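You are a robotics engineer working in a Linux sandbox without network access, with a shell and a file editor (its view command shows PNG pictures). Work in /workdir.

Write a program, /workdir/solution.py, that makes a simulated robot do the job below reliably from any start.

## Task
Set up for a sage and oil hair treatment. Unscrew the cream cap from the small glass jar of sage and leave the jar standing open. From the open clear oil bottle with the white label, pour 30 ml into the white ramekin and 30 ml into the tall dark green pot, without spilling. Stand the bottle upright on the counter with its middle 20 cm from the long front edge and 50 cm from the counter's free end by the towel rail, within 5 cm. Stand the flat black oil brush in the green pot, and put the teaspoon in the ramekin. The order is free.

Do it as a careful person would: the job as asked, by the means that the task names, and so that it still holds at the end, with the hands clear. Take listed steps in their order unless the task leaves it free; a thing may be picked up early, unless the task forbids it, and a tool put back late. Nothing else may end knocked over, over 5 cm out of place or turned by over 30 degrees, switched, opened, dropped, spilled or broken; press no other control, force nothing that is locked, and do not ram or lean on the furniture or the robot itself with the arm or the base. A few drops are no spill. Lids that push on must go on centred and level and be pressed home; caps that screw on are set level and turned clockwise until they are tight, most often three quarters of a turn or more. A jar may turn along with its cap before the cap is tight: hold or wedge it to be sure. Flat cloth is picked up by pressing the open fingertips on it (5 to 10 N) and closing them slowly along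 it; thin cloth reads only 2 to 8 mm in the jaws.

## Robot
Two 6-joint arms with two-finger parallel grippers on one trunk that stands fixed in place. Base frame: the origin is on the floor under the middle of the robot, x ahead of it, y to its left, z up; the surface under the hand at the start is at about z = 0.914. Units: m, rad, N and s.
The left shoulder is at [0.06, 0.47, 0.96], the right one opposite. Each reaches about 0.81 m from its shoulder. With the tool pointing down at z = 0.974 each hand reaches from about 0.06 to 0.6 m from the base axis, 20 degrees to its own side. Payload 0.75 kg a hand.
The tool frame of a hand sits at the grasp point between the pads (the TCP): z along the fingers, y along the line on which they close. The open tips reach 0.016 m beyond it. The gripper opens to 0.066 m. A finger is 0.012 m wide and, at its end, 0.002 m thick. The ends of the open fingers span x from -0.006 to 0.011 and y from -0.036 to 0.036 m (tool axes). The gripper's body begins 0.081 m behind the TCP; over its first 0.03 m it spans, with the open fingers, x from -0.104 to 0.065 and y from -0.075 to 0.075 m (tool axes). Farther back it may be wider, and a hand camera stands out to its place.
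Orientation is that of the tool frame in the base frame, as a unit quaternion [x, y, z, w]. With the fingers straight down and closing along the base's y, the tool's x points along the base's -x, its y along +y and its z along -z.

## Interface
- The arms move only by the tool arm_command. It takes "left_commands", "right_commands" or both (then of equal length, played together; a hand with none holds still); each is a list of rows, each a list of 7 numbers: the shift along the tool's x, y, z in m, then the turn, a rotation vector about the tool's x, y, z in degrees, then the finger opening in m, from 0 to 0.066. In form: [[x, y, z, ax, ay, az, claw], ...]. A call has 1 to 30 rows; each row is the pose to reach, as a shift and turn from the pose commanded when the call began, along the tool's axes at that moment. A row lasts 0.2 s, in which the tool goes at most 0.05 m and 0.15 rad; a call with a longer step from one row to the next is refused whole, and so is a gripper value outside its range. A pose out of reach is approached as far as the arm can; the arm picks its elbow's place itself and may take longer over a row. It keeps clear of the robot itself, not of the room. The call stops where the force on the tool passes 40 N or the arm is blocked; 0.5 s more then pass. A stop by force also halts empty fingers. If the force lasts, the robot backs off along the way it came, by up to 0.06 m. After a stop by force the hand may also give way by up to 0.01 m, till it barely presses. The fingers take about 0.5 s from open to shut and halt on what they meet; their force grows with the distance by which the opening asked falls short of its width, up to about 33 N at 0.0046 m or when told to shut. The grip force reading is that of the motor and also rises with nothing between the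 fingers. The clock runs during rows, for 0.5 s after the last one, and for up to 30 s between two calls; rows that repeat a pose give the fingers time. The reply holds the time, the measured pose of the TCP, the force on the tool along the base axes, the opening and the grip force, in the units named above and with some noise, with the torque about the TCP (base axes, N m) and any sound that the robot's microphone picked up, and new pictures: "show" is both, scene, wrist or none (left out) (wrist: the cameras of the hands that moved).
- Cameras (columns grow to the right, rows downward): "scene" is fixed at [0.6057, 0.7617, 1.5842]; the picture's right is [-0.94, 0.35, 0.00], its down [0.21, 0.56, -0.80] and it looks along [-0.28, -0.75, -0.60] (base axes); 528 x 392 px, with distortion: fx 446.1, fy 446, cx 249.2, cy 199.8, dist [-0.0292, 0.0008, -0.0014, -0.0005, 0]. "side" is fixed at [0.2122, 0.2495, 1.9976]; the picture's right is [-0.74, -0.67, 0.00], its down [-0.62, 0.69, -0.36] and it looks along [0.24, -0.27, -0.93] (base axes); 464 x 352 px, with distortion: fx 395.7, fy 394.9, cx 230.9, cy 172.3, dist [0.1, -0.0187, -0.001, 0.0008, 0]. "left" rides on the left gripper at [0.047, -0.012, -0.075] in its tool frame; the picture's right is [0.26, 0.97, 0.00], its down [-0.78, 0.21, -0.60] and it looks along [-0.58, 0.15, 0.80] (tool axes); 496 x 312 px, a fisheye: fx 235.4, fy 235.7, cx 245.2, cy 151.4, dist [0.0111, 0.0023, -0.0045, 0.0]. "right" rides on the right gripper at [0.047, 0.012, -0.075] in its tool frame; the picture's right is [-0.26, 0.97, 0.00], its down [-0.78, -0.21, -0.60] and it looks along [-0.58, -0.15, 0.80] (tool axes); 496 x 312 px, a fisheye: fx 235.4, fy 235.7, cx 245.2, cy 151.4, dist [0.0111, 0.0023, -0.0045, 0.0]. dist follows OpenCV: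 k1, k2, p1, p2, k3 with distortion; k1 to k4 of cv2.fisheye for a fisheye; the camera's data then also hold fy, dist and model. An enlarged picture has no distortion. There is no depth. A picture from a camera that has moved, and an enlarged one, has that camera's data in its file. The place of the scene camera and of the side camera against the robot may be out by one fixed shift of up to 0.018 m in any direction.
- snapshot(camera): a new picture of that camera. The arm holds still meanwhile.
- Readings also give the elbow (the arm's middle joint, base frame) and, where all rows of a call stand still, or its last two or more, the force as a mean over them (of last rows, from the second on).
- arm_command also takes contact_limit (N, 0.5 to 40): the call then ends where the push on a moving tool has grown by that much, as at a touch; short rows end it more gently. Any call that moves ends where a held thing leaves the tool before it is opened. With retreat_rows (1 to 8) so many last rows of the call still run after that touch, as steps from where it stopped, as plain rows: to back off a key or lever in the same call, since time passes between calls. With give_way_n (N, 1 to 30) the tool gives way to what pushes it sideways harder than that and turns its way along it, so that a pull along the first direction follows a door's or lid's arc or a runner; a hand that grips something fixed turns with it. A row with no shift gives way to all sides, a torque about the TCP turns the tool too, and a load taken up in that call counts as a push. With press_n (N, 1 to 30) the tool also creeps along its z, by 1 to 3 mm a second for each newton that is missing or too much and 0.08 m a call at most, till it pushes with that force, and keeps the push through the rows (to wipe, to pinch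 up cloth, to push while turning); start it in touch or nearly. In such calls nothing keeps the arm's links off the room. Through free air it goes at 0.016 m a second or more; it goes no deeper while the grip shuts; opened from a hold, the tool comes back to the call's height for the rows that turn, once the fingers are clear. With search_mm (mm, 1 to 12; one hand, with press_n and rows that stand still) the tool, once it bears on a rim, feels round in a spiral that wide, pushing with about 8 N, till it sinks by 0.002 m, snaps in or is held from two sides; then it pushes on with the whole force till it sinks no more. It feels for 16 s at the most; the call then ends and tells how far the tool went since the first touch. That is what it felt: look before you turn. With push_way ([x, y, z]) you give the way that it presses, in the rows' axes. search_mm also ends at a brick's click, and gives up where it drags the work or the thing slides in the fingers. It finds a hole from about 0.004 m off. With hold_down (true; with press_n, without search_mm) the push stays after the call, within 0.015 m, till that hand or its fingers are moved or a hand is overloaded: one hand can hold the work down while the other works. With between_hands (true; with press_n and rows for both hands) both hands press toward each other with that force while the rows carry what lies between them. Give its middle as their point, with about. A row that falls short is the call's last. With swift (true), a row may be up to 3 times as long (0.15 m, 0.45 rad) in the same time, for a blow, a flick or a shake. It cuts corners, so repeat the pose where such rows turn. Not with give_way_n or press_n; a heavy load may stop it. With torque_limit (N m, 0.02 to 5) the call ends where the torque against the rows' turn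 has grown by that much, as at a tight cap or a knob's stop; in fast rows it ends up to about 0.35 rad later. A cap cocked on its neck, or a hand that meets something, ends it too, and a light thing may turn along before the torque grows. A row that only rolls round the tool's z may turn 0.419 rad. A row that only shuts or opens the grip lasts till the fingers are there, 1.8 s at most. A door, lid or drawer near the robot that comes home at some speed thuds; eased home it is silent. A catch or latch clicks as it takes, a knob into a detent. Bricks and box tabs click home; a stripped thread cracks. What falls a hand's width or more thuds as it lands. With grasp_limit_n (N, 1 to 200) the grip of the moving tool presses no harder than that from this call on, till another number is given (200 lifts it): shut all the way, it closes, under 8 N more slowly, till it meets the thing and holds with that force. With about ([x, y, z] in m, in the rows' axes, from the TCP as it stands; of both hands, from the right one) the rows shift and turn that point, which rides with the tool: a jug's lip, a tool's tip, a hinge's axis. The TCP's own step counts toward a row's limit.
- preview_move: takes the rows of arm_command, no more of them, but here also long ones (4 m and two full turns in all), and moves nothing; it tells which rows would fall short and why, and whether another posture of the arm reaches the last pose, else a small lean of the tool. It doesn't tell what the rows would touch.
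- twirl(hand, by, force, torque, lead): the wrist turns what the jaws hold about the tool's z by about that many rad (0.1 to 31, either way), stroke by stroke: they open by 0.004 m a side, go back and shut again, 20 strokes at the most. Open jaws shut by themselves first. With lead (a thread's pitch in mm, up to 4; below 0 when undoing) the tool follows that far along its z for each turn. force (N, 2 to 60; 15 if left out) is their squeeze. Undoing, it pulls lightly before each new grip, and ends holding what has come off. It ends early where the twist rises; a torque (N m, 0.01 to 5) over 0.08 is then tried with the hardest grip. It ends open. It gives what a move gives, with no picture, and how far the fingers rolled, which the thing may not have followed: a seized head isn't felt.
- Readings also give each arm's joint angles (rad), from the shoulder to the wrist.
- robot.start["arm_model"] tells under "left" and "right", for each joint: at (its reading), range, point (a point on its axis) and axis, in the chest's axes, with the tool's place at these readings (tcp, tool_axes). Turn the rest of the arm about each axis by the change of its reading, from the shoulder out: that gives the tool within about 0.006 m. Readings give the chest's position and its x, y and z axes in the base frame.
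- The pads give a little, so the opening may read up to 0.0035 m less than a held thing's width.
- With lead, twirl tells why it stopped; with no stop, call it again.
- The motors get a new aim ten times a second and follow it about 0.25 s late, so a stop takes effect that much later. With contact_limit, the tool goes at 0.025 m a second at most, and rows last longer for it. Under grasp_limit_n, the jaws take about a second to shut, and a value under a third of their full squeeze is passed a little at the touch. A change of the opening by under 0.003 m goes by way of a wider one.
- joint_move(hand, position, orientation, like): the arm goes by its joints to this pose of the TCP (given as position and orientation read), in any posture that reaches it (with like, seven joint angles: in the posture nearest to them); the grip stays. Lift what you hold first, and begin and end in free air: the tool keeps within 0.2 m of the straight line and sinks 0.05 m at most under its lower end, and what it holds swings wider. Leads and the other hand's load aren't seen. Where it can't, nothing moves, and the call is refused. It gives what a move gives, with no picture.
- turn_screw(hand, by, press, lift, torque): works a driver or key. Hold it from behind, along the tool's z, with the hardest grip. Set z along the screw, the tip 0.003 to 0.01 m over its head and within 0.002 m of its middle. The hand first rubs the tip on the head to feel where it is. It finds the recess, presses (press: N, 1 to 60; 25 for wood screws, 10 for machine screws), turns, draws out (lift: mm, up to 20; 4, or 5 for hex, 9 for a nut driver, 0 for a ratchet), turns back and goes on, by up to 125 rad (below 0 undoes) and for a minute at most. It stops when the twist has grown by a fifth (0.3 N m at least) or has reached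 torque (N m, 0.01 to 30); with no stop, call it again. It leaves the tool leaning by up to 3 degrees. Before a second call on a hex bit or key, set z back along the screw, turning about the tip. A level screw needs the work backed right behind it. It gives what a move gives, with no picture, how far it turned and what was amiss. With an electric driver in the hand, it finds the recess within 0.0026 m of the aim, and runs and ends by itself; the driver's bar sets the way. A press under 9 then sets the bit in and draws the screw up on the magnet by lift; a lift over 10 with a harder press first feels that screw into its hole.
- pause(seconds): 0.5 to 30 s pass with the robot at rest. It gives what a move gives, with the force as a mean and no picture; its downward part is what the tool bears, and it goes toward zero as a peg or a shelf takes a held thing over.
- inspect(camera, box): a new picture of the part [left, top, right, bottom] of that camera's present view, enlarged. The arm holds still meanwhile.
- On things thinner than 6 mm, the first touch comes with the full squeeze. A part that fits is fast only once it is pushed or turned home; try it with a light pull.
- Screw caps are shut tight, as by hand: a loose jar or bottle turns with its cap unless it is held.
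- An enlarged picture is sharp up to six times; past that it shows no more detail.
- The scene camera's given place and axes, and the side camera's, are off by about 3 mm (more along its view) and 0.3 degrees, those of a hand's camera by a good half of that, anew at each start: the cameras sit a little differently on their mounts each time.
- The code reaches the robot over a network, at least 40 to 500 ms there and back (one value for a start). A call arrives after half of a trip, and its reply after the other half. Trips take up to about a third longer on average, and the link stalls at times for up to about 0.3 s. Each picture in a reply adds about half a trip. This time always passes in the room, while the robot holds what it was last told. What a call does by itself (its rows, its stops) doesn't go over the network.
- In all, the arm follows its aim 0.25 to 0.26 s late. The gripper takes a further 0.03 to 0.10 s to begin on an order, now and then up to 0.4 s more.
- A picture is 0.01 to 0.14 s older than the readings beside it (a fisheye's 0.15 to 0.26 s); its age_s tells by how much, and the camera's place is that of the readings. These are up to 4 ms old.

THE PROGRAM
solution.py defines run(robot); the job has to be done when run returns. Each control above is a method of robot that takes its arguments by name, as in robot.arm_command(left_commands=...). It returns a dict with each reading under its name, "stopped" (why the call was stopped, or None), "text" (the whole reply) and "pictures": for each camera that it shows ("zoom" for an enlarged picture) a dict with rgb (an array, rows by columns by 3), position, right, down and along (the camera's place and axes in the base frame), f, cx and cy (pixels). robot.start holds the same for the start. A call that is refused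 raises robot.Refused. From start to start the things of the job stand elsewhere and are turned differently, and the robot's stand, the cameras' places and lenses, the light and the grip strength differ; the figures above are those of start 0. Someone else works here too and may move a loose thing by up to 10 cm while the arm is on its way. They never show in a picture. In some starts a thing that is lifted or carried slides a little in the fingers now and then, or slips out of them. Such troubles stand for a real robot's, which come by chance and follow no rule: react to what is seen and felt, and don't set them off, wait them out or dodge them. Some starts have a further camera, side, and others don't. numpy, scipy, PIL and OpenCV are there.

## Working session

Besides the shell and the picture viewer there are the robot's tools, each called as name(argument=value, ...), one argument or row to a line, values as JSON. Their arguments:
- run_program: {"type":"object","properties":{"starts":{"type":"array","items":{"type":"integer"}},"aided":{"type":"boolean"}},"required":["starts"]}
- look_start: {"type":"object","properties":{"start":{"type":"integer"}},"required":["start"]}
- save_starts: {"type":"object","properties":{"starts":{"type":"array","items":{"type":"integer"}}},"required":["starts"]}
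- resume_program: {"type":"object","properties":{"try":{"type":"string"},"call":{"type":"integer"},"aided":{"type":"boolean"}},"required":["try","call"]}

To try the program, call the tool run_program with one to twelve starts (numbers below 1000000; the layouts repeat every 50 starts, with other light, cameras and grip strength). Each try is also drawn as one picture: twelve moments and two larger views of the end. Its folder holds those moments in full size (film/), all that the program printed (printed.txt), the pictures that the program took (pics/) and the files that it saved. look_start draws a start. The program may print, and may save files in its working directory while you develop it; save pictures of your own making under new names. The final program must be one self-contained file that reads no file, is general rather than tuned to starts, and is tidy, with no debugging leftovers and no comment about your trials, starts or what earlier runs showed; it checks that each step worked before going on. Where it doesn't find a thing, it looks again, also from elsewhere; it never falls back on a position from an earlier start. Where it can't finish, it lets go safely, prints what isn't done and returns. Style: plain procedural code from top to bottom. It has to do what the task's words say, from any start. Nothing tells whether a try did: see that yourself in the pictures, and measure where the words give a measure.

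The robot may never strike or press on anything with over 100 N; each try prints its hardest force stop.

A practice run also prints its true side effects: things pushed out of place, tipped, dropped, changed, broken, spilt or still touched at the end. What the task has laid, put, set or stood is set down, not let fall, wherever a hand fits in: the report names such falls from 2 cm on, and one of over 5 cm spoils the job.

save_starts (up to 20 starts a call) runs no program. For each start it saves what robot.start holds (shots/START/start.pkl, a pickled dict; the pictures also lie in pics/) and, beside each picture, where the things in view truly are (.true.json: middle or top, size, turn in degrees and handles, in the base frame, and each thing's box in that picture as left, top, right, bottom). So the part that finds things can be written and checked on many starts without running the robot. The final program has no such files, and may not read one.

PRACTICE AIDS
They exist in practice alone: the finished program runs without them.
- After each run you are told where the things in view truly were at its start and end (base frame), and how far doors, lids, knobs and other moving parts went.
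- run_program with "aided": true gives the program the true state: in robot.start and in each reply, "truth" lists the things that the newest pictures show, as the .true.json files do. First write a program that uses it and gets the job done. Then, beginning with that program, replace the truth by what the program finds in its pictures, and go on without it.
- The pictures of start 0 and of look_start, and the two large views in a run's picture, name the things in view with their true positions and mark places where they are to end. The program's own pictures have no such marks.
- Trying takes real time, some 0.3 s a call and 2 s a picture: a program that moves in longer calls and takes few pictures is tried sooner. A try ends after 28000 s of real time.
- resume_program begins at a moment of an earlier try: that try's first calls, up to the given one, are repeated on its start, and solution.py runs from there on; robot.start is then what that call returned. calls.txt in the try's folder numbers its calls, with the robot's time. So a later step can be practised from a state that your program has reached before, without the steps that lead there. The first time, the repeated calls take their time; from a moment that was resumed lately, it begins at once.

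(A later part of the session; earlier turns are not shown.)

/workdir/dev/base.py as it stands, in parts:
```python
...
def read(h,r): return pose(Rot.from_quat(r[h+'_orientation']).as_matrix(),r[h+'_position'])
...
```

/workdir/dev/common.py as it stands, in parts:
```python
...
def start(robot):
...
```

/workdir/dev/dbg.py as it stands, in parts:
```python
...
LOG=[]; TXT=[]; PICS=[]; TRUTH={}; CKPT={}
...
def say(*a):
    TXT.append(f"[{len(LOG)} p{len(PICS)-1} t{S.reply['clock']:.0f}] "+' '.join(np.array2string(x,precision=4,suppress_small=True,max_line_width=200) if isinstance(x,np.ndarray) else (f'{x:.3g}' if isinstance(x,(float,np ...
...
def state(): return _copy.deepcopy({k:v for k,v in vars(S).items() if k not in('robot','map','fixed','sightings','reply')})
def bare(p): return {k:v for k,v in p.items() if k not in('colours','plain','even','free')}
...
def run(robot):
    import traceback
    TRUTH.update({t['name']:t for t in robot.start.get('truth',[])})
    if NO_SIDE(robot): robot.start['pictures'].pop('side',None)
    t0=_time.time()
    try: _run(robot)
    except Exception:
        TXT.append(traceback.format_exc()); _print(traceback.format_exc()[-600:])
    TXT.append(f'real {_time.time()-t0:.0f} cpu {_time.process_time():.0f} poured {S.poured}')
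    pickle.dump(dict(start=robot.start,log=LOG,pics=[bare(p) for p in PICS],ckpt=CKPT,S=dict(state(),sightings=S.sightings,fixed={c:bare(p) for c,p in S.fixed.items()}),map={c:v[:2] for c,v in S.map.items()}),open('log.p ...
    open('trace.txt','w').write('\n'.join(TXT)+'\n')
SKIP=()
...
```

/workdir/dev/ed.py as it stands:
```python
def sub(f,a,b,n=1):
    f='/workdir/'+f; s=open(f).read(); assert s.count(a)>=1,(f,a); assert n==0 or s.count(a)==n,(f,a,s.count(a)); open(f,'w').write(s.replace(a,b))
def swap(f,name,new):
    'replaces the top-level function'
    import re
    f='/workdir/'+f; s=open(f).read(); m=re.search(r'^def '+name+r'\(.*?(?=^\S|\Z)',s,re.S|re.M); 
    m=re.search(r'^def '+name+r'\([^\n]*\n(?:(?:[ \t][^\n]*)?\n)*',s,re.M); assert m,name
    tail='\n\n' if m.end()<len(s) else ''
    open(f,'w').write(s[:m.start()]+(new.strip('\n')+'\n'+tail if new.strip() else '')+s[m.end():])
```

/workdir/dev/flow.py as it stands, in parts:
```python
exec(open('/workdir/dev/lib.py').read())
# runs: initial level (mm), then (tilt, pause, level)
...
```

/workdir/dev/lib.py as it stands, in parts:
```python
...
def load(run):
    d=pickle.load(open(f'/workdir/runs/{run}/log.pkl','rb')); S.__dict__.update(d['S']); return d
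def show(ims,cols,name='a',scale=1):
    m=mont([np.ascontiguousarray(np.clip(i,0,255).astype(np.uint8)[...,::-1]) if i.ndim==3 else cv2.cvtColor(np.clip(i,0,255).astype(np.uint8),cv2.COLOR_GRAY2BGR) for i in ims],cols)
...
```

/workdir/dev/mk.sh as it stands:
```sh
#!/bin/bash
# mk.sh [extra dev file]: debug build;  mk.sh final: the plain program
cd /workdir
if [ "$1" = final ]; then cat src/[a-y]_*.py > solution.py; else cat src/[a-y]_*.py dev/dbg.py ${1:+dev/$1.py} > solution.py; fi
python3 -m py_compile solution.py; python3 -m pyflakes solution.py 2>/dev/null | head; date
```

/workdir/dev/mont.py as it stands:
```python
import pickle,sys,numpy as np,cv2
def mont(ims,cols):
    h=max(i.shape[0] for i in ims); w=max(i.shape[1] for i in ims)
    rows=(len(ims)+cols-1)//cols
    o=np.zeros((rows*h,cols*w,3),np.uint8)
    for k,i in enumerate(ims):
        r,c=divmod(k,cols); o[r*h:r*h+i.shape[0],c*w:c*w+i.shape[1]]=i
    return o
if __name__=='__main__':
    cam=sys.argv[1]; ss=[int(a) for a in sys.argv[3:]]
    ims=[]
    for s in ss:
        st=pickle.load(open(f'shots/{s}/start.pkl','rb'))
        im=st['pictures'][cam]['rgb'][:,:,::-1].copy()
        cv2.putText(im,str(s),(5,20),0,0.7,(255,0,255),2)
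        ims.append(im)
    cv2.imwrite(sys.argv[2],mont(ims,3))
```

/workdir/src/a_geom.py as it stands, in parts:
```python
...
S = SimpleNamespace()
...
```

```bash
cd /workdir && for r in 009_start0 009_start3 010_start1 010_start2 010_start4 010_start5; do echo == $r; grep -vE '  reg |   fit ' runs/$r/trace.txt | grep -B1 -E 'fingers' | grep -v '^--' | cut -d']' -f2- | cut -c1-90 | paste - - | cut -c1-170 | grep -v roll | head -24; done
```

```text
== 009_start0
  glide right True [ 0.8 -0.8  0.9]	 fingers right 0 0.0447 z 0.0491 F [-8.9 -7.5  3.4]
  glide right True [0.1 1.1 1.5]	 fingers right 0.066 0.066 z 0.0487 F [-4.8 -1.2 -1.9]
  glide right True [ 0.3 -0.1 -0. ]	 fingers right 0 0.0442 z 0.0479 F [-4.5 -4.4  3.2]
  glide right True [-0.3  0.1  0.4]	 fingers right 0.066 0.0661 z 0.0483 F [-1.2 -0.9 -2.6]
  glide right True [ 1.2 -0.5  0.6]	 fingers right 0 0.0454 z 0.0475 F [2.1 0.5 4.9]
  glide right True [-1.4  0.1 -0. ]	 fingers right 0.066 0.0658 z 0.0518 F [-1.8 -4.8 -1. ]
  glide right True [ 0.6 -0.1 -0.5]	 fingers right 0 0.0446 z 0.0474 F [-7.1 -6.9  2.1]
  glide right True [ 0.8 -0.5  2. ]	 fingers right 0.066 0.066 z 0.048 F [-2.8 -0.9 -0.7]
  glide right True [ 0.1 -0.1 -0.4]	 fingers right 0 0.007 z 0.0151 F [1.5 3.6 6.2]
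  glide right True [-0.7 -0.5  4.4]	 fingers right 0.03 0.0299 z 0.0686 F [-2.9 -5.5 -0.8]
  glide right True [-0.5 -0.3  1.4]	 fingers right 0 0.0444 z 0.0944 F [-14.1  -6.2   0.5]
  glide right True [0.2 0.7 1.7]	 fingers right 0.066 0.066 z 0.095 F [4.7 5.8 4.5]
  glide left True [ 0.7 -1.2  0. ]	 fingers left 0 0.0353 z 0.0413 F [-0.3  1.2 -2. ]
  glide right True [ 0.7 -0.9 -0.6]	 fingers right 0 0.0445 z 0.1 F [13.9 17.9  4.5]
 fingers right 0 0.0001 z 0.148 F [-5.1 -6.  -3.9]	 PRINT While trying to unscrew the jar's cap: a straight move is out of reach.
 fingers left 0.0603 0.0602 z 0.0476 F [-1.7  6.6 -0.4]	 REPLY arm_command left hand out of reach, approached as far as the arm can: row 13 (row 1
 PRINT The right hand cannot be drawn back: the cap slipped out of the fingers.	  glide left True [-4.1 -2.3 -3.3]
 fingers left 0 0.0346 z 0.0375 F [-12.6   9.9  -2.2]	  glide right True [0.6 0.9 1.7]
 fingers right 0 0.0445 z 0.104 F [5.6 9.6 1.3]	 REPLY twirl stopped: the force on the tool changed by as much as was asked; the commanded
 PRINT While trying to unscrew the jar's cap: the cap slipped out of the fingers.	 fingers left 0.0596 0.0594 z 0.0383 F [ 1.6 -5.9 -1.1]
 fingers right 0.025 0.0252 z 0.193 F [12.3 15.8 13.2]	  glide left True [-0.3 -0.2  0.5]
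 fingers left 0 0.0367 z 0.0409 F [-2.9 15.6  5.6]	  glide right True [-0.2 -0.8  0.9]
 fingers right 0 0.0434 z 0.104 F [ 3.8  4.8 -0.7]	 REPLY twirl stopped: the force on the tool changed by as much as was asked; the commanded
 PRINT While trying to unscrew the jar's cap: the cap slipped out of the fingers.	 fingers left 0.0617 0.0615 z 0.0405 F [ 0.7  2.7 -0.5]
== 009_start3
  glide right True [-0.5  0.1 -0.7]	 fingers right 0 0.0441 z 0.0456 F [10.8  8.   0.6]
  glide right True [0.1 0.6 4. ]	 fingers right 0.066 0.0663 z 0.0422 F [ -5.7 -18.9   2. ]
  glide left True [ 0.7 -0.1 -0.4]	 fingers left 0 0.0443 z 0.0501 F [0.3 1.1 0. ]
  glide left True [ 0.2 -0.6  1.2]	 fingers left 0.066 0.066 z 0.0519 F [-0.5 -2.6  3.5]
  glide right True [-0.2  0.9 -0.5]	 fingers right 0 0.0431 z 0.0467 F [-14.3 -13.6   1.5]
  glide right True [0.8 0.  4.8]	 fingers right 0.066 0.0661 z 0.0566 F [1.9 0.1 4.4]
  glide right True [-0.7 -0.2  1.9]	 fingers right 0 0.0075 z 0.0169 F [-1.6 -2.2  9.4]
  glide right True [-0.5  2.   2.7]	 fingers right 0.03 0.0295 z 0.0713 F [-0.9  1.2  3.6]
  glide right True [ 0.3 -1.8 -2.6]	 fingers right 0 0.0426 z 0.0906 F [14.2  4.7  3.2]
  glide right True [0.1 1.7 2.7]	 fingers right 0.066 0.0658 z 0.0869 F [0.5 1.2 5.4]
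  glide left True [ 0.3  0.8 -5.5]	 fingers left 0 0.0358 z 0.0345 F [ 2.5 -6.8 -0.5]
  glide right True [-0.3  0.3  0.7]	 fingers right 0 0.0437 z 0.101 F [10.5 12.1  2.6]
 fingers right 0 0 z 0.142 F [ 0.2  0.9 -1.2]	 PRINT While trying to unscrew the jar's cap: the cap slipped out of the fingers.
 fingers left 0.0608 0.0609 z 0.038 F [ 2.4 -3.1 -0.4]	 REPLY arm_command left hand out of reach, approached as far as the arm can: row 11 (row 1
 fingers right 0.025 0.0252 z 0.183 F [5.2 7.4 9.2]	  glide left True [ 0.3 -0.5 -1. ]
 fingers left 0 0.0357 z 0.0397 F [-6.7 16.6  5.7]	  glide right True [ 1.1 -0.5 -0.7]
 fingers right 0 0.0442 z 0.0997 F [4.5 4.5 9.4]	 REPLY twirl stopped: the force on the tool changed by as much as was asked; the commanded
 PRINT While trying to unscrew the jar's cap: a straight move is out of reach.	 fingers left 0.0607 0.0609 z 0.0391 F [-0.7  5.3  0.5]
 PRINT The right hand cannot be drawn back: the cap slipped out of the fingers.	  glide right True [ 0.9 -0.9  0.6]
 fingers right 0 0.0417 z 0.0928 F [15.6 16.2  5. ]	 REPLY arm_command heard: thud
 fingers right 0.066 0.0656 z 0.0926 F [-16.5  -9.3  -5.7]	  glide left True [0.4 0.8 2.4]
 fingers left 0 0.011 z 0.0179 F [ 7.2 -4.2 13.8]	  glide left True [-0.5 -0.1  4.9]
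 fingers left 0.034 0.0335 z 0.0181 F [-1.   2.8  8.5]	  glide left True [-0.3  1.  -0.1]
 fingers left 0 0.0109 z 0.0168 F [-5.1  3.2  3.3]	  glide left False [ 0.7 -0.3  7.8]
== 010_start1
  glide right True [-0.8  0.7 -0.4]	 fingers right 0 0.0436 z 0.0461 F [-0.8 -0.3  3.4]
  glide right True [-0.3  0.1  4.4]	 fingers right 0.066 0.0659 z 0.0392 F [-1.6 -3.7  3.8]
  glide right True [ 0.2 -0.4  0.7]	 fingers right 0 0.0072 z 0.0165 F [-6.1 -7.3  3.9]
  glide right False [ 0.3 -0.8  6. ]	 fingers right 0.03 0.0303 z 0.0774 F [-0.7 -0.8  0.6]
  glide right True [-1.7 -1.4 -1.9]	 fingers right 0 0.0434 z 0.0911 F [2.1 1.  3.5]
  glide right True [1.1 0.9 3.7]	 fingers right 0.066 0.0661 z 0.08 F [1.6 1.4 6.5]
  glide left False [-7.6 -4.2 -1.7]	 fingers left 0 0.0399 z 0.0382 F [-25.5  13.5   6. ]
  glide right True [ 0.6 -0.6 -0.3]	 fingers right 0 0.044 z 0.101 F [ 2.8  3.4 -2. ]
 fingers right 0 0.0445 z 0.1 F [ -7.6 -11.6  -0.9]	 in_hand right cap d[0.0, 0.0, 0.0] r[0.0, 0.0, 0.0] gap 0.0445 true[-2, -1, -1] yaw-142 t
 fingers left 0.066 0.0657 z 0.0391 F [-19.2 -18.   -3.4]	  glide right True [1.1 1.2 0.9]
 fingers right 0.066 0.0658 z 0.0169 F [-3.1 -3.  -2. ]	  glide right True [0.  1.1 0.5]
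 fingers right 0 0.0396 z 0.0778 F [-1.1  0.7  4.8]	  glide right False [ 0.9 -0.4  9.3]
 fingers right 0.066 0.0657 z 0.0609 F [ 1.3 -1.1  4.7]	  glide left True [-0.9  0.6  0.2]
 fingers left 0 0.0108 z 0.0161 F [-4.4  4.4  5.3]	  glide left True [0.3 1.8 0.1]
 fingers left 0.034 0.0339 z 0.147 F [ 0.7 -0.9  1.8]	
== 010_start2
  glide right True [1.  0.3 0.8]	 fingers right 0 0.043 z 0.0481 F [-5.8 -4.6  2.3]
  glide right False [0.3 1.  6.8]	 fingers right 0.066 0.0658 z 0.0528 F [-0.5 -1.7  0.3]
  glide right True [0.2 0.5 2.6]	 fingers right 0 0.0081 z 0.0189 F [-2.3 -6.2  4.3]
  glide right True [-0.1 -0.4 -1.4]	 fingers right 0.03 0.03 z 0.0775 F [2.5 3.  2.1]
  glide right True [-0.9 -0.6  0.9]	 fingers right 0 0.0437 z 0.0931 F [-3.1 -0.9  4.1]
  glide right True [0.5 0.6 5.1]	 fingers right 0.066 0.0662 z 0.0939 F [-2.5 -7.5 -3.7]
  glide left True [-0.3  0.   2. ]	 fingers left 0 0.0384 z 0.0411 F [  1.2 -11.2   1.7]
  glide right True [-0.2  0.6 -0.8]	 fingers right 0 0.0436 z 0.102 F [ 5.8 10.5 -0.1]
 fingers right 0 0.0442 z 0.0984 F [ 7.5 13.3  0. ]	 in_hand right cap d[0.0, 0.0, 0.0] r[0.0, 0.0, 0.0] gap 0.0438 true[1, -2, -3] yaw150 til
 fingers left 0.066 0.0657 z 0.0434 F [-2.7 19.5  5.1]	  glide right True [-0.3  0.2  5.2]
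 fingers right 0.066 0.0655 z 0.0184 F [0.3 0.9 0. ]	  glide right True [-0.4  0.3 -0.3]
 fingers right 0 0.0397 z 0.08 F [-0.2 -0.4 -0.4]	  glide right False [ 0.9 -0.2  8.8]
 fingers right 0.066 0.066 z 0.0795 F [-0.1 -0.8  0.4]	  glide left False [1.1 1.5 6.2]
 fingers left 0 0.0106 z 0.021 F [-3.2  3.  20.3]	 REPLY arm_command stopped in row 10 (left hand): the held thing left the tool; the comman
 PRINT While trying to stand the brush in the pot: the brush slipped out of the fingers.	 fingers left 0.025 0.0249 z 0.117 F [-9.   6.8 -5.3]
  glide left True [0.4 0.7 4.8]	 fingers left 0 0.0109 z 0.0198 F [-7.   5.7 10.7]
  glide left True [-0.6 -0.5 -0.9]	 fingers left 0.034 0.0337 z 0.152 F [-0.1 -3.4  4.6]
== 010_start4
  glide right True [-0.2 -0.3  0.6]	 fingers right 0 0.0428 z 0.0479 F [-3.7 -2.3  4.3]
  glide right True [0.5 0.2 5.3]	 fingers right 0.066 0.0657 z 0.044 F [-12.7  -5.9   2.5]
  glide right True [ 0.6 -0.1  2.9]	 fingers right 0 0.0075 z 0.0185 F [-2.5 -0.5  9.8]
  glide right True [-0.8 -0.8  0.2]	 fingers right 0.03 0.0304 z 0.0747 F [-0.3 -3.7 -0.7]
  glide right True [-0.7  0.1  0.9]	 fingers right 0 0.0437 z 0.0928 F [0.5 0.3 7.2]
  glide right True [0.4 1.2 4.6]	 fingers right 0.066 0.0653 z 0.092 F [3.6 4.1 1.9]
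  glide left False [-11.6  -6.7   1.9]	 fingers left 0 0.0398 z 0.0425 F [-33.    6.7   9.6]
  glide right True [0.6 0.5 1. ]	 fingers right 0 0.0439 z 0.102 F [11.5 17.6  5.2]
 fingers right 0 0.0437 z 0.101 F [-5.4 -9.6  0. ]	 in_hand right cap d[0.0, 0.0, 0.0] r[0.0, 0.0, 0.0] gap 0.0437 true[7, 1, -1] yaw-0 tilt0
 fingers left 0.066 0.0659 z 0.042 F [-31.5  -2.2   9.8]	  glide right True [1.3 0.5 3.3]
 fingers right 0.066 0.0657 z 0.0199 F [-3.6 -2.8 -1.6]	  glide right True [ 0.1 -0.6  0.4]
 fingers right 0 0.0401 z 0.0777 F [10.5 17.3  1.5]	  glide right False [1.3 0.7 9.1]
 fingers right 0.066 0.0658 z 0.0588 F [2.2 2.  7.3]	 REPLY arm_command stopped in row 1 (left hand): the force on the tool passed its limit at
 fingers left 0 0.0244 z 0.0191 F [-4.   1.9 -2.1]	 PRINT While trying to stand the brush in the pot: the fingers missed the brush.
 fingers left 0.0494 0.0496 z 0.0191 F [-3.5  0.6 -0.9]	 REPLY arm_command stopped in row 1 (left hand): the force on the tool passed its limit at
 fingers left 0 0.028 z 0.0195 F [-4.   1.3 -1.9]	 PRINT While trying to stand the brush in the pot: the fingers missed the brush.
 fingers left 0.053 0.0532 z 0.0194 F [-3.   1.4 -1.4]	 REPLY arm_command stopped in row 1 (left hand): the force on the tool passed its limit at
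 fingers left 0 0.0255 z 0.019 F [-3.1  0.6 -1.5]	 PRINT While trying to stand the brush in the pot: the fingers missed the brush.
 fingers left 0.0505 0.0503 z 0.019 F [-3.9  4.4 -3. ]	
== 010_start5
  glide right True [ 0.4  0.  -0.2]	 fingers right 0 0.0433 z 0.0476 F [-20.9  -4.7   1.7]
  glide right True [0.2 0.6 5.5]	 fingers right 0.066 0.0661 z 0.0453 F [ 0.4 -0.5  0.3]
  glide left True [ 0.6 -0.  -0.7]	 fingers left 0 0.0425 z 0.0471 F [-8.3 11.6  2.6]
  glide left False [1.5 0.1 6.4]	 fingers left 0.066 0.0658 z 0.0476 F [ 4.2 -6.5  3. ]
 PRINT While trying to stand the bottle at its place: the right hand has no room or reach.	 fingers right 0.066 0.0661 z 0.0765 F [20.   7.6 -2.7]
  glide left True [-0.   0.4 -4.6]	 fingers left 0 0.0432 z 0.0449 F [ 10.5 -11.8   0.3]
  glide left False [ 1.  -0.6  7.6]	 fingers left 0.066 0.0659 z 0.032 F [-4.9 10.3  3.3]
  glide right True [-0.7 -0.8  0.3]	 fingers right 0 0.0435 z 0.0491 F [ 9.4 14.8 -0.7]
  glide right False [0.5 0.2 7.5]	 fingers right 0.066 0.066 z 0.0527 F [0.6 0.6 0.9]
  glide left True [ 0.9 -0.7  4.1]	 fingers left 0 0.0073 z 0.0199 F [10.3 -9.9 19.4]
  glide left True [ 0.6 -0.1  0.8]	 fingers left 0.03 0.0303 z 0.0704 F [ 3.2 -4.5  5.8]
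  glide right True [0.5 0.4 0.1]	 fingers right 0 0.0434 z 0.0942 F [-0.2 -1.4 -2.1]
  glide right True [ 0.2 -0.4  4.6]	 fingers right 0.066 0.0661 z 0.0943 F [4.8 3.6 3.9]
  glide left True [0.2 0.3 0.6]	 fingers left 0 0.0379 z 0.0397 F [-13.   21.9   3.8]
  glide right True [-0.1  1.   0.4]	 fingers right 0 0.0444 z 0.104 F [11.9  9.   0.2]
 fingers right 0 0.0444 z 0.101 F [-15.  -11.8  -0.5]	 in_hand right cap d[0.0, 0.0, 0.0] r[0.0, 0.0, 0.0] gap 0.0444 true[-3, 1, 1] yaw-66 tilt
 fingers left 0.066 0.0656 z 0.0403 F [  8.2 -18.9  -3.8]	  glide right True [-0.4 -0.3  1.3]
 fingers right 0.066 0.0659 z 0.0186 F [7.3 3.  2.2]	  glide right True [-0.3  0.   4.1]
 fingers right 0 0.0397 z 0.0829 F [-9.8 -6.6  0. ]	  glide right False [1.4 1.6 7. ]
 fingers right 0.066 0.0659 z 0.0814 F [1.  0.9 0.6]	  glide left True [ 0.6 -0.2  5.5]
 fingers left 0 0.0107 z 0.0208 F [-21.2   5.9   3.2]	 REPLY arm_command left hand out of reach, approached as far as the arm can: row 1 (row 1:
 fingers left 0.034 0.034 z 0.15 F [ 2.   0.2 -1.5]	
```

```bash
cd /workdir && df -h . | tail -1 && cat > /tmp/e.py <<'E'
exec(open('/workdir/dev/ed.py').read())
sub('dev/dbg.py',"""    pickle.dump(dict(start=robot.start,log=LOG,pics=[bare(p) for p in PICS],ckpt=CKPT,S=dict(state(),sightings=S.sightings,fixed={c:bare(p) for c,p in S.fixed.items()}),map={c:v[:2] for c,v in S.map.items()}),open('log.pkl','wb'))
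""","""    def packed(p): p=bare(p); p['rgb']=cv2.imencode('.png',p['rgb'])[1]; return p
    for k in range(0,len(PICS),25): pickle.dump([packed(p) for p in PICS[k:k+25]],open(f'p{k//25:02d}.pkl','wb'))
    pickle.dump(dict(start=robot.start,log=LOG,ckpt=CKPT,S=dict(state(),sightings=S.sightings,fixed={c:bare(p) for c,p in S.fixed.items()}),map={c:v[:2] for c,v in getattr(S,'map',{}).items()}),open('log.pkl','wb'))
""")
sub('dev/lib.py',"""S.__dict__.update(d['S']); return d""","""S.__dict__.update(d['S'])
    d['pics']=[dict(p,rgb=cv2.imdecode(p['rgb'],1)) for f in sorted(glob.glob(f'/workdir/runs/{run}/p[0-9]*.pkl')) for p in pickle.load(open(f,'rb'))]; return d""")
E
python3 /tmp/e.py; cat > dev/exp_survey.py <<'E'

SKIP=('pour','stand','put','unscrew')
def NO_SIDE(robot): return int(abs(robot.start['pictures']['scene']['position'][0])*1e4)%2==0
def recover(): pass
_sc=sharpen_counter
def sharpen_counter(p):
    t=TRUTH['counter front']['top']; say('rough edge',S.edge+.135-t[0],S.end-.78-t[1],list(S.fixed)); _sc(p)
E
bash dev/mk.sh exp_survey
```

```text
/dev/vda        252G  1.9G   80G   3% /
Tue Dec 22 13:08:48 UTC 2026
```

run_program(
  starts=[1,2,4,5,6,8,9,10,11,12,14,15],
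  aided=true,
)

```text
start 1: the program ran to its end; ended at 77 s after 36 calls; force stops 0; side effects: none; picture: runs/011_start1/film.png
truly, at the start (base frame, m): sage jar middle [0.423, -0.34, 0.961], turned -13.0 degrees; coconut oil bottle middle [0.448, -0.15, 0.984], turned 50.0 degrees; oil dish middle [0.438, 0.004, 0.937], turned 14.0 degrees; brush pot middle [0.45, 0.11, 0.964], turned -180.0 degrees; counter front top [0.385, -0.45, 0.914], turned -180.0 degrees; oil brush middle [0.37, 0.242, 0.918], turned 132.0 degrees; teaspoon middle [0.331, -0.131, 0.921], turned 35.0 degrees; spice jar lid middle [0.423, -0.34, 1.005], turned -13.0 degrees; hair lock middle [0.71, -0.489, 1.208]; hair lock middle [0.71, -0.478, 1.212]; hair lock middle [0.71, -0.467, 1.217]; hair lock middle [0.71, -0.5, 1.213]; hair lock middle [0.71, -0.457, 1.224]; hair lock middle [0.71, -0.511, 1.213]; hair lock middle [0.71, -0.522, 1.214]; hair lock middle [0.71, -0.533, 1.218]
truly, at the end (base frame, m): sage jar middle [0.423, -0.34, 0.961], turned -13.0 degrees; coconut oil bottle middle [0.448, -0.15, 0.984], turned 50.0 degrees; oil dish middle [0.438, 0.004, 0.937], turned 14.0 degrees; brush pot middle [0.45, 0.11, 0.964], turned -180.0 degrees; counter front top [0.385, -0.45, 0.914], turned -180.0 degrees; oil brush middle [0.37, 0.242, 0.918], turned 132.0 degrees; teaspoon middle [0.331, -0.131, 0.921], turned 35.0 degrees; spice jar lid middle [0.423, -0.34, 1.005], turned -13.0 degrees
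truly, parts that move: black clip lever turns from 0 (shut) to 34 (open) degrees: -0 at the start, -0 to -0 on the way, -0 at the end; pink clip lever turns from 0 (shut) to 34 (open) degrees: -0 at the start, -0 to -0 on the way, -0 at the end; teal clip lever turns from 0 (shut) to 34 (open) degrees: -0 at the start, -0 to -0 on the way, -0 at the end; brown claw clip wing turns from 0 (shut) to 58 (open) degrees: -0 at the start, -0 to -0 on the way, -0 at the end; curling iron clamp turns from 0 (shut) to 24 (open) degrees: -0 at the start, -0 to -0 on the way, -0 at the end; curling iron dial turns from 0 (shut) to 240 (open) degrees: 0 at the start, 0 to 0 on the way, 0 at the end

start 2: the program ran to its end; ended at 73 s after 36 calls; force stops 0; side effects: none; picture: runs/011_start2/film.png
truly, at the start (base frame, m): sage jar middle [0.409, -0.297, 0.961], turned 73.0 degrees; coconut oil bottle middle [0.44, -0.168, 0.984], turned 41.0 degrees; oil dish middle [0.459, -0.057, 0.937], turned 68.0 degrees; brush pot middle [0.47, 0.058, 0.964], turned -164.0 degrees; counter front top [0.385, -0.5, 0.914], turned -180.0 degrees; oil brush middle [0.464, 0.208, 0.918], turned -124.0 degrees; teaspoon middle [0.334, 0.041, 0.921], turned -111.0 degrees; spice jar lid middle [0.409, -0.297, 1.005], turned 73.0 degrees; pink clip lever middle [0.62, -0.35, 0.929], turned to -0.0 degrees (shut 0.0, open 34.0); elastic hair tie middle [0.634, -0.441, 0.916]; hair lock middle [0.71, -0.507, 1.224]; hair lock middle [0.71, -0.517, 1.217]; hair lock middle [0.71, -0.528, 1.212]; sectioning clip middle [0.62, -0.35, 0.922], turned -172.0 degrees; hair lock middle [0.71, -0.539, 1.208]; hair lock middle [0.71, -0.55, 1.213]
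truly, at the end (base frame, m): sage jar middle [0.409, -0.297, 0.961], turned 73.0 degrees; coconut oil bottle middle [0.44, -0.168, 0.984], turned 41.0 degrees; oil dish middle [0.459, -0.057, 0.937], turned 68.0 degrees; brush pot middle [0.47, 0.058, 0.964], turned -164.0 degrees; counter front top [0.385, -0.5, 0.914], turned -180.0 degrees; oil brush middle [0.464, 0.208, 0.918], turned -124.0 degrees; teaspoon middle [0.334, 0.041, 0.921], turned -111.0 degrees; spice jar lid middle [0.409, -0.297, 1.005], turned 73.0 degrees
truly, parts that move: pink clip lever turns from 0 (shut) to 34 (open) degrees: -0 at the start, -0 to -0 on the way, -0 at the end; black clip lever turns from 0 (shut) to 34 (open) degrees: -0 at the start, -0 to -0 on the way, -0 at the end; teal clip lever turns from 0 (shut) to 34 (open) degrees: -0 at the start, -0 to -0 on the way, -0 at the end; curling iron clamp turns from 0 (shut) to 24 (open) degrees: -0 at the start, -0 to -0 on the way, -0 at the end; curling iron dial turns from 0 (shut) to 240 (open) degrees: 0 at the start, 0 to 0 on the way, 0 at the end

start 4: the program ran to its end; ended at 86 s after 36 calls; force stops 0; side effects: none; picture: runs/011_start4/film.png
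truly, at the start (base frame, m): sage jar middle [0.377, -0.299, 0.961], turned -143.0 degrees; coconut oil bottle middle [0.455, -0.175, 0.984], turned 130.0 degrees; oil dish middle [0.432, 0.026, 0.937], turned 87.0 degrees; brush pot middle [0.462, 0.188, 0.964], turned 85.0 degrees; counter front top [0.385, -0.4, 0.914], turned -180.0 degrees; oil brush middle [0.327, 0.282, 0.918], turned 1.0 degrees; teaspoon middle [0.302, -0.07, 0.921], turned 141.0 degrees; spice jar lid middle [0.377, -0.299, 1.005], turned -143.0 degrees; hair lock middle [0.71, -0.461, 1.213]; hair lock middle [0.71, -0.472, 1.214]; hair lock middle [0.71, -0.45, 1.213]; hair lock middle [0.71, -0.439, 1.208]; hair lock middle [0.71, -0.483, 1.218]; hair lock middle [0.71, -0.493, 1.222]; hair lock middle [0.71, -0.428, 1.212]; hair lock middle [0.71, -0.417, 1.217]
truly, at the end (base frame, m): sage jar middle [0.377, -0.299, 0.961], turned -143.0 degrees; coconut oil bottle middle [0.455, -0.175, 0.984], turned 130.0 degrees; oil dish middle [0.432, 0.026, 0.937], turned 87.0 degrees; brush pot middle [0.462, 0.188, 0.964], turned 85.0 degrees; counter front top [0.385, -0.4, 0.914], turned -180.0 degrees; oil brush middle [0.327, 0.282, 0.918], turned 1.0 degrees; teaspoon middle [0.302, -0.07, 0.921], turned 141.0 degrees; spice jar lid middle [0.377, -0.299, 1.005], turned -143.0 degrees
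truly, parts that move: pink clip lever turns from 0 (shut) to 34 (open) degrees: -0 at the start, -0 to -0 on the way, -0 at the end; black clip lever turns from 0 (shut) to 34 (open) degrees: -0 at the start, -0 to -0 on the way, -0 at the end; teal clip lever turns from 0 (shut) to 34 (open) degrees: -0 at the start, -0 to -0 on the way, -0 at the end; brown claw clip wing turns from 0 (shut) to 58 (open) degrees: -0 at the start, -0 to -0 on the way, -0 at the end; curling iron clamp turns from 0 (shut) to 24 (open) degrees: -0 at the start, -0 to -0 on the way, -0 at the end; curling iron dial turns from 0 (shut) to 240 (open) degrees: 0 at the start, 0 to 0 on the way, 0 at the end

start 5: the program ran to its end; ended at 80 s after 35 calls; force stops 0; side effects: none; picture: runs/011_start5/film.png
truly, at the start (base frame, m): sage jar middle [0.494, -0.121, 0.961], turned -63.0 degrees; coconut oil bottle middle [0.616, -0.177, 0.984], turned 71.0 degrees; oil dish middle [0.587, 0.095, 0.937], turned -82.0 degrees; brush pot middle [0.617, 0.229, 0.964], turned -66.0 degrees; counter front top [0.535, -0.35, 0.914], turned -180.0 degrees; oil brush middle [0.584, 0.345, 0.918], turned 159.0 degrees; teaspoon middle [0.484, 0.119, 0.921], turned -77.0 degrees; spice jar lid middle [0.494, -0.121, 1.005], turned -63.0 degrees
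truly, at the end (base frame, m): sage jar middle [0.494, -0.121, 0.961], turned -63.0 degrees; coconut oil bottle middle [0.616, -0.177, 0.984], turned 71.0 degrees; oil dish middle [0.587, 0.095, 0.937], turned -82.0 degrees; brush pot middle [0.617, 0.229, 0.964], turned -66.0 degrees; counter front top [0.535, -0.35, 0.914], turned -180.0 degrees; oil brush middle [0.584, 0.345, 0.918], turned 159.0 degrees; teaspoon middle [0.484, 0.119, 0.921], turned -77.0 degrees
truly, parts that move: pink clip lever turns from 0 (shut) to 34 (open) degrees: -0 at the start, -0 to -0 on the way, -0 at the end; black clip lever turns from 0 (shut) to 34 (open) degrees: -0 at the start, -0 to -0 on the way, -0 at the end; teal clip lever turns from 0 (shut) to 34 (open) degrees: -0 at the start, -0 to -0 on the way, -0 at the end; brown claw clip wing turns from 0 (shut) to 58 (open) degrees: -0 at the start, -0 to -0 on the way, -0 at the end; top end chest drawer slides from 0 (shut) to 455 (open) mm: 0 at the start, 0 to 0 on the way, 0 at the end; curling iron clamp turns from 0 (shut) to 24 (open) degrees: -0 at the start, -0 to -0 on the way, -0 at the end

start 6: the program ran to its end; ended at 73 s after 36 calls; force stops 0; side effects: none; picture: runs/011_start6/film.png
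truly, at the start (base frame, m): sage jar middle [0.454, -0.375, 0.961], turned -115.0 degrees; coconut oil bottle middle [0.498, -0.23, 0.984], turned -118.0 degrees; oil dish middle [0.489, 0.039, 0.937], turned -96.0 degrees; brush pot middle [0.383, 0.09, 0.964], turned -126.0 degrees; counter front top [0.435, -0.5, 0.914], turned -180.0 degrees; oil brush middle [0.435, 0.178, 0.918], turned 1.0 degrees; teaspoon middle [0.388, -0.11, 0.921], turned 33.0 degrees; spice jar lid middle [0.454, -0.375, 1.005], turned -115.0 degrees
truly, at the end (base frame, m): sage jar middle [0.454, -0.375, 0.961], turned -115.0 degrees; coconut oil bottle middle [0.498, -0.23, 0.984], turned -118.0 degrees; oil dish middle [0.489, 0.039, 0.937], turned -96.0 degrees; brush pot middle [0.383, 0.09, 0.964], turned -126.0 degrees; counter front top [0.435, -0.5, 0.914], turned -180.0 degrees; oil brush middle [0.435, 0.178, 0.918], turned 1.0 degrees; teaspoon middle [0.388, -0.11, 0.921], turned 33.0 degrees; spice jar lid middle [0.454, -0.375, 1.005], turned -115.0 degrees
truly, parts that move: black clip lever turns from 0 (shut) to 34 (open) degrees: -0 at the start, -0 to -0 on the way, -0 at the end; pink clip lever turns from 0 (shut) to 34 (open) degrees: -0 at the start, -0 to -0 on the way, -0 at the end; teal clip lever turns from 0 (shut) to 34 (open) degrees: -0 at the start, -0 to -0 on the way, -0 at the end; curling iron clamp turns from 0 (shut) to 24 (open) degrees: -0 at the start, -0 to -0 on the way, -0 at the end

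start 8: the program ran to its end; ended at 88 s after 35 calls; force stops 0; side effects: none; picture: runs/011_start8/film.png
truly, at the start (base frame, m): sage jar middle [0.447, -0.344, 0.961], turned 170.0 degrees; coconut oil bottle middle [0.568, -0.178, 0.984], turned 44.0 degrees; oil dish middle [0.531, -0.058, 0.937], turned 2.0 degrees; brush pot middle [0.546, 0.078, 0.964], turned -71.0 degrees; counter front top [0.485, -0.5, 0.914], turned -180.0 degrees; oil brush middle [0.401, 0.139, 0.918], turned -74.0 degrees; teaspoon middle [0.443, -0.107, 0.921], turned -86.0 degrees; spice jar lid middle [0.447, -0.344, 1.005], turned 170.0 degrees
truly, at the end (base frame, m): sage jar middle [0.447, -0.344, 0.961], turned 170.0 degrees; coconut oil bottle middle [0.568, -0.178, 0.984], turned 44.0 degrees; oil dish middle [0.531, -0.058, 0.937], turned 2.0 degrees; brush pot middle [0.546, 0.078, 0.964], turned -71.0 degrees; counter front top [0.485, -0.5, 0.914], turned -180.0 degrees; oil brush middle [0.401, 0.139, 0.918], turned -74.0 degrees; teaspoon middle [0.443, -0.107, 0.921], turned -86.0 degrees; spice jar lid middle [0.447, -0.344, 1.005], turned 170.0 degrees
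truly, parts that move: black clip lever turns from 0 (shut) to 34 (open) degrees: -0 at the start, -0 to -0 on the way, -0 at the end; pink clip lever turns from 0 (shut) to 34 (open) degrees: -0 at the start, -0 to -0 on the way, -0 at the end; teal clip lever turns from 0 (shut) to 34 (open) degrees: -0 at the start, -0 to -0 on the way, -0 at the end; top end chest drawer slides from 0 (shut) to 455 (open) mm: 0 at the start, 0 to 0 on the way, 0 at the end; curling iron clamp turns from 0 (shut) to 24 (open) degrees: -0 at the start, -0 to -0 on the way, -0 at the end

start 9: the program ran to its end; ended at 75 s after 36 calls; force stops 0; side effects: none; picture: runs/011_start9/film.png
truly, at the start (base frame, m): sage jar middle [0.529, -0.369, 0.961], turned -17.0 degrees; coconut oil bottle middle [0.499, -0.11, 0.984], turned -119.0 degrees; oil dish middle [0.566, 0.028, 0.937], turned -94.0 degrees; brush pot middle [0.557, 0.231, 0.964], turned 81.0 degrees; counter front top [0.435, -0.45, 0.914], turned -180.0 degrees; oil brush middle [0.38, 0.214, 0.918], turned 90.0 degrees; teaspoon middle [0.369, -0.029, 0.921], turned -174.0 degrees; spice jar lid middle [0.529, -0.369, 1.005], turned -17.0 degrees
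truly, at the end (base frame, m): sage jar middle [0.529, -0.369, 0.961], turned -17.0 degrees; coconut oil bottle middle [0.499, -0.11, 0.984], turned -119.0 degrees; oil dish middle [0.566, 0.028, 0.937], turned -94.0 degrees; brush pot middle [0.557, 0.231, 0.964], turned 81.0 degrees; counter front top [0.435, -0.45, 0.914], turned -180.0 degrees; oil brush middle [0.38, 0.214, 0.918], turned 90.0 degrees; teaspoon middle [0.369, -0.029, 0.921], turned -174.0 degrees; spice jar lid middle [0.529, -0.369, 1.005], turned -17.0 degrees
truly, parts that move: black clip lever turns from 0 (shut) to 34 (open) degrees: -0 at the start, -0 to -0 on the way, -0 at the end; pink clip lever turns from 0 (shut) to 34 (open) degrees: -0 at the start, -0 to -0 on the way, -0 at the end; teal clip lever turns from 0 (shut) to 34 (open) degrees: -0 at the start, -0 to -0 on the way, -0 at the end; brown claw clip wing turns from 0 (shut) to 58 (open) degrees: -0 at the start, -0 to -0 on the way, -0 at the end; curling iron clamp turns from 0 (shut) to 24 (open) degrees: -0 at the start, -0 to -0 on the way, -0 at the end

start 10: the program ran to its end; ended at 80 s after 35 calls; force stops 0; side effects: none; picture: runs/011_start10/film.png
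truly, at the start (base frame, m): sage jar middle [0.569, -0.24, 0.961], turned -40.0 degrees; coconut oil bottle middle [0.483, -0.086, 0.984], turned 170.0 degrees; oil dish middle [0.52, 0.0, 0.937], turned 180.0 degrees; brush pot middle [0.54, 0.108, 0.964], turned -12.0 degrees; counter front top [0.435, -0.45, 0.914], turned -180.0 degrees; oil brush middle [0.46, 0.224, 0.918], turned 1.0 degrees; teaspoon middle [0.402, 0.038, 0.921], turned 58.0 degrees; spice jar lid middle [0.569, -0.24, 1.005], turned -40.0 degrees
truly, at the end (base frame, m): sage jar middle [0.569, -0.24, 0.961], turned -40.0 degrees; coconut oil bottle middle [0.483, -0.086, 0.984], turned 170.0 degrees; oil dish middle [0.52, 0.0, 0.937], turned 180.0 degrees; brush pot middle [0.54, 0.108, 0.964], turned -12.0 degrees; counter front top [0.435, -0.45, 0.914], turned -180.0 degrees; oil brush middle [0.46, 0.224, 0.918], turned 1.0 degrees; teaspoon middle [0.402, 0.038, 0.921], turned 58.0 degrees; spice jar lid middle [0.569, -0.24, 1.005], turned -40.0 degrees
truly, parts that move: black clip lever turns from 0 (shut) to 34 (open) degrees: -0 at the start, -0 to -0 on the way, -0 at the end; pink clip lever turns from 0 (shut) to 34 (open) degrees: -0 at the start, -0 to -0 on the way, -0 at the end; teal clip lever turns from 0 (shut) to 34 (open) degrees: -0 at the start, -0 to -0 on the way, -0 at the end; curling iron clamp turns from 0 (shut) to 24 (open) degrees: -0 at the start, -0 to -0 on the way, -0 at the end

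start 11: the program ran to its end; ended at 73 s after 35 calls; force stops 0; side effects: none; picture: runs/011_start11/film.png
truly, at the start (base frame, m): sage jar middle [0.504, -0.2, 0.961], turned 10.0 degrees; coconut oil bottle middle [0.614, -0.163, 0.984], turned -62.0 degrees; oil dish middle [0.494, 0.078, 0.937], turned 87.0 degrees; brush pot middle [0.613, -0.026, 0.964], turned 14.0 degrees; counter front top [0.535, -0.45, 0.914], turned -180.0 degrees; oil brush middle [0.617, 0.223, 0.918], turned -21.0 degrees; teaspoon middle [0.472, -0.062, 0.921], turned 56.0 degrees; spice jar lid middle [0.504, -0.2, 1.005], turned 10.0 degrees
truly, at the end (base frame, m): sage jar middle [0.504, -0.2, 0.961], turned 10.0 degrees; coconut oil bottle middle [0.614, -0.163, 0.984], turned -62.0 degrees; oil dish middle [0.494, 0.078, 0.937], turned 87.0 degrees; brush pot middle [0.613, -0.026, 0.964], turned 14.0 degrees; counter front top [0.535, -0.45, 0.914], turned -180.0 degrees; oil brush middle [0.617, 0.223, 0.918], turned -21.0 degrees; teaspoon middle [0.472, -0.062, 0.921], turned 56.0 degrees; spice jar lid middle [0.504, -0.2, 1.005], turned 10.0 degrees
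truly, parts that move: black clip lever turns from 0 (shut) to 34 (open) degrees: -0 at the start, -0 to -0 on the way, -0 at the end; pink clip lever turns from 0 (shut) to 34 (open) degrees: -0 at the start, -0 to -0 on the way, -0 at the end; teal clip lever turns from 0 (shut) to 34 (open) degrees: -0 at the start, -0 to -0 on the way, -0 at the end; top end chest drawer slides from 0 (shut) to 455 (open) mm: 0 at the start, 0 to 0 on the way, 0 at the end; curling iron clamp turns from 0 (shut) to 24 (open) degrees: -0 at the start, -0 to -0 on the way, -0 at the end

start 12: the program ran to its end; ended at 72 s after 35 calls; force stops 0; side effects: none; picture: runs/011_start12/film.png
truly, at the start (base frame, m): sage jar middle [0.422, -0.349, 0.961], turned -157.0 degrees; coconut oil bottle middle [0.504, -0.153, 0.984], turned 139.0 degrees; oil dish middle [0.503, -0.041, 0.937], turned -125.0 degrees; brush pot middle [0.446, 0.118, 0.964], turned 37.0 degrees; counter front top [0.435, -0.45, 0.914], turned -180.0 degrees; oil brush middle [0.489, 0.232, 0.918], turned -161.0 degrees; teaspoon middle [0.338, -0.054, 0.921], turned -99.0 degrees; spice jar lid middle [0.422, -0.349, 1.005], turned -157.0 degrees
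truly, at the end (base frame, m): sage jar middle [0.422, -0.349, 0.961], turned -157.0 degrees; coconut oil bottle middle [0.504, -0.153, 0.984], turned 139.0 degrees; oil dish middle [0.503, -0.041, 0.937], turned -125.0 degrees; brush pot middle [0.446, 0.118, 0.964], turned 37.0 degrees; counter front top [0.435, -0.45, 0.914], turned -180.0 degrees; oil brush middle [0.489, 0.232, 0.918], turned -161.0 degrees; teaspoon middle [0.338, -0.054, 0.921], turned -99.0 degrees; spice jar lid middle [0.422, -0.349, 1.005], turned -157.0 degrees
truly, parts that move: black clip lever turns from 0 (shut) to 34 (open) degrees: -0 at the start, -0 to -0 on the way, -0 at the end; pink clip lever turns from 0 (shut) to 34 (open) degrees: -0 at the start, -0 to -0 on the way, -0 at the end; teal clip lever turns from 0 (shut) to 34 (open) degrees: -0 at the start, -0 to -0 on the way, -0 at the end; curling iron clamp turns from 0 (shut) to 24 (open) degrees: -0 at the start, -0 to -0 on the way, -0 at the end

start 14: the program ran to its end; ended at 73 s after 36 calls; force stops 0; side effects: none; picture: runs/011_start14/film.png
truly, at the start (base frame, m): sage jar middle [0.594, -0.267, 0.961], turned 7.0 degrees; coconut oil bottle middle [0.544, -0.156, 0.984], turned 94.0 degrees; oil dish middle [0.609, 0.009, 0.937], turned 95.0 degrees; brush pot middle [0.514, 0.125, 0.964], turned -112.0 degrees; counter front top [0.485, -0.45, 0.914], turned -180.0 degrees; oil brush middle [0.495, 0.231, 0.918], turned -165.0 degrees; teaspoon middle [0.475, -0.058, 0.921], turned 92.0 degrees; spice jar lid middle [0.594, -0.267, 1.005], turned 7.0 degrees
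truly, at the end (base frame, m): sage jar middle [0.594, -0.267, 0.961], turned 7.0 degrees; coconut oil bottle middle [0.544, -0.156, 0.984], turned 94.0 degrees; oil dish middle [0.609, 0.009, 0.937], turned 95.0 degrees; brush pot middle [0.514, 0.125, 0.964], turned -112.0 degrees; counter front top [0.485, -0.45, 0.914], turned -180.0 degrees; oil brush middle [0.495, 0.231, 0.918], turned -165.0 degrees; teaspoon middle [0.475, -0.058, 0.921], turned 92.0 degrees; spice jar lid middle [0.594, -0.267, 1.005], turned 7.0 degrees
truly, parts that move: black clip lever turns from 0 (shut) to 34 (open) degrees: -0 at the start, -0 to -0 on the way, -0 at the end; pink clip lever turns from 0 (shut) to 34 (open) degrees: -0 at the start, -0 to -0 on the way, -0 at the end; teal clip lever turns from 0 (shut) to 34 (open) degrees: -0 at the start, -0 to -0 on the way, -0 at the end; brown claw clip wing turns from 0 (shut) to 58 (open) degrees: -0 at the start, -0 to -0 on the way, -0 at the end; top end chest drawer slides from 0 (shut) to 455 (open) mm: 0 at the start, 0 to 0 on the way, 0 at the end; curling iron clamp turns from 0 (shut) to 24 (open) degrees: -0 at the start, -0 to -0 on the way, -0 at the end

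start 15: the program ran to its end; ended at 71 s after 36 calls; force stops 0; side effects: none; picture: runs/011_start15/film.png
truly, at the start (base frame, m): sage jar middle [0.512, -0.35, 0.961], turned 45.0 degrees; coconut oil bottle middle [0.447, -0.158, 0.984], turned 64.0 degrees; oil dish middle [0.508, -0.056, 0.937], turned -86.0 degrees; brush pot middle [0.49, 0.064, 0.964], turned 126.0 degrees; counter front top [0.385, -0.5, 0.914], turned 180.0 degrees; oil brush middle [0.466, 0.147, 0.918], turned 0.0 degrees; teaspoon middle [0.308, -0.055, 0.921], turned 80.0 degrees; spice jar lid middle [0.512, -0.35, 1.005], turned 45.0 degrees
truly, at the end (base frame, m): sage jar middle [0.512, -0.35, 0.961], turned 45.0 degrees; coconut oil bottle middle [0.447, -0.158, 0.984], turned 64.0 degrees; oil dish middle [0.508, -0.056, 0.937], turned -86.0 degrees; brush pot middle [0.49, 0.064, 0.964], turned 126.0 degrees; counter front top [0.385, -0.5, 0.914], turned 180.0 degrees; oil brush middle [0.466, 0.147, 0.918], turned 0.0 degrees; teaspoon middle [0.308, -0.055, 0.921], turned 80.0 degrees; spice jar lid middle [0.512, -0.35, 1.005], turned 45.0 degrees
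truly, parts that move: black clip lever turns from 0 (shut) to 34 (open) degrees: -0 at the start, -0 to -0 on the way, -0 at the end; pink clip lever turns from 0 (shut) to 34 (open) degrees: -0 at the start, -0 to -0 on the way, -0 at the end; teal clip lever turns from 0 (shut) to 34 (open) degrees: -0 at the start, -0 to -0 on the way, -0 at the end; curling iron clamp turns from 0 (shut) to 24 (open) degrees: -0 at the start, -0 to -0 on the way, -0 at the end; curling iron dial turns from 0 (shut) to 240 (open) degrees: 0 at the start, 0 to 0 on the way, 0 at the end
```

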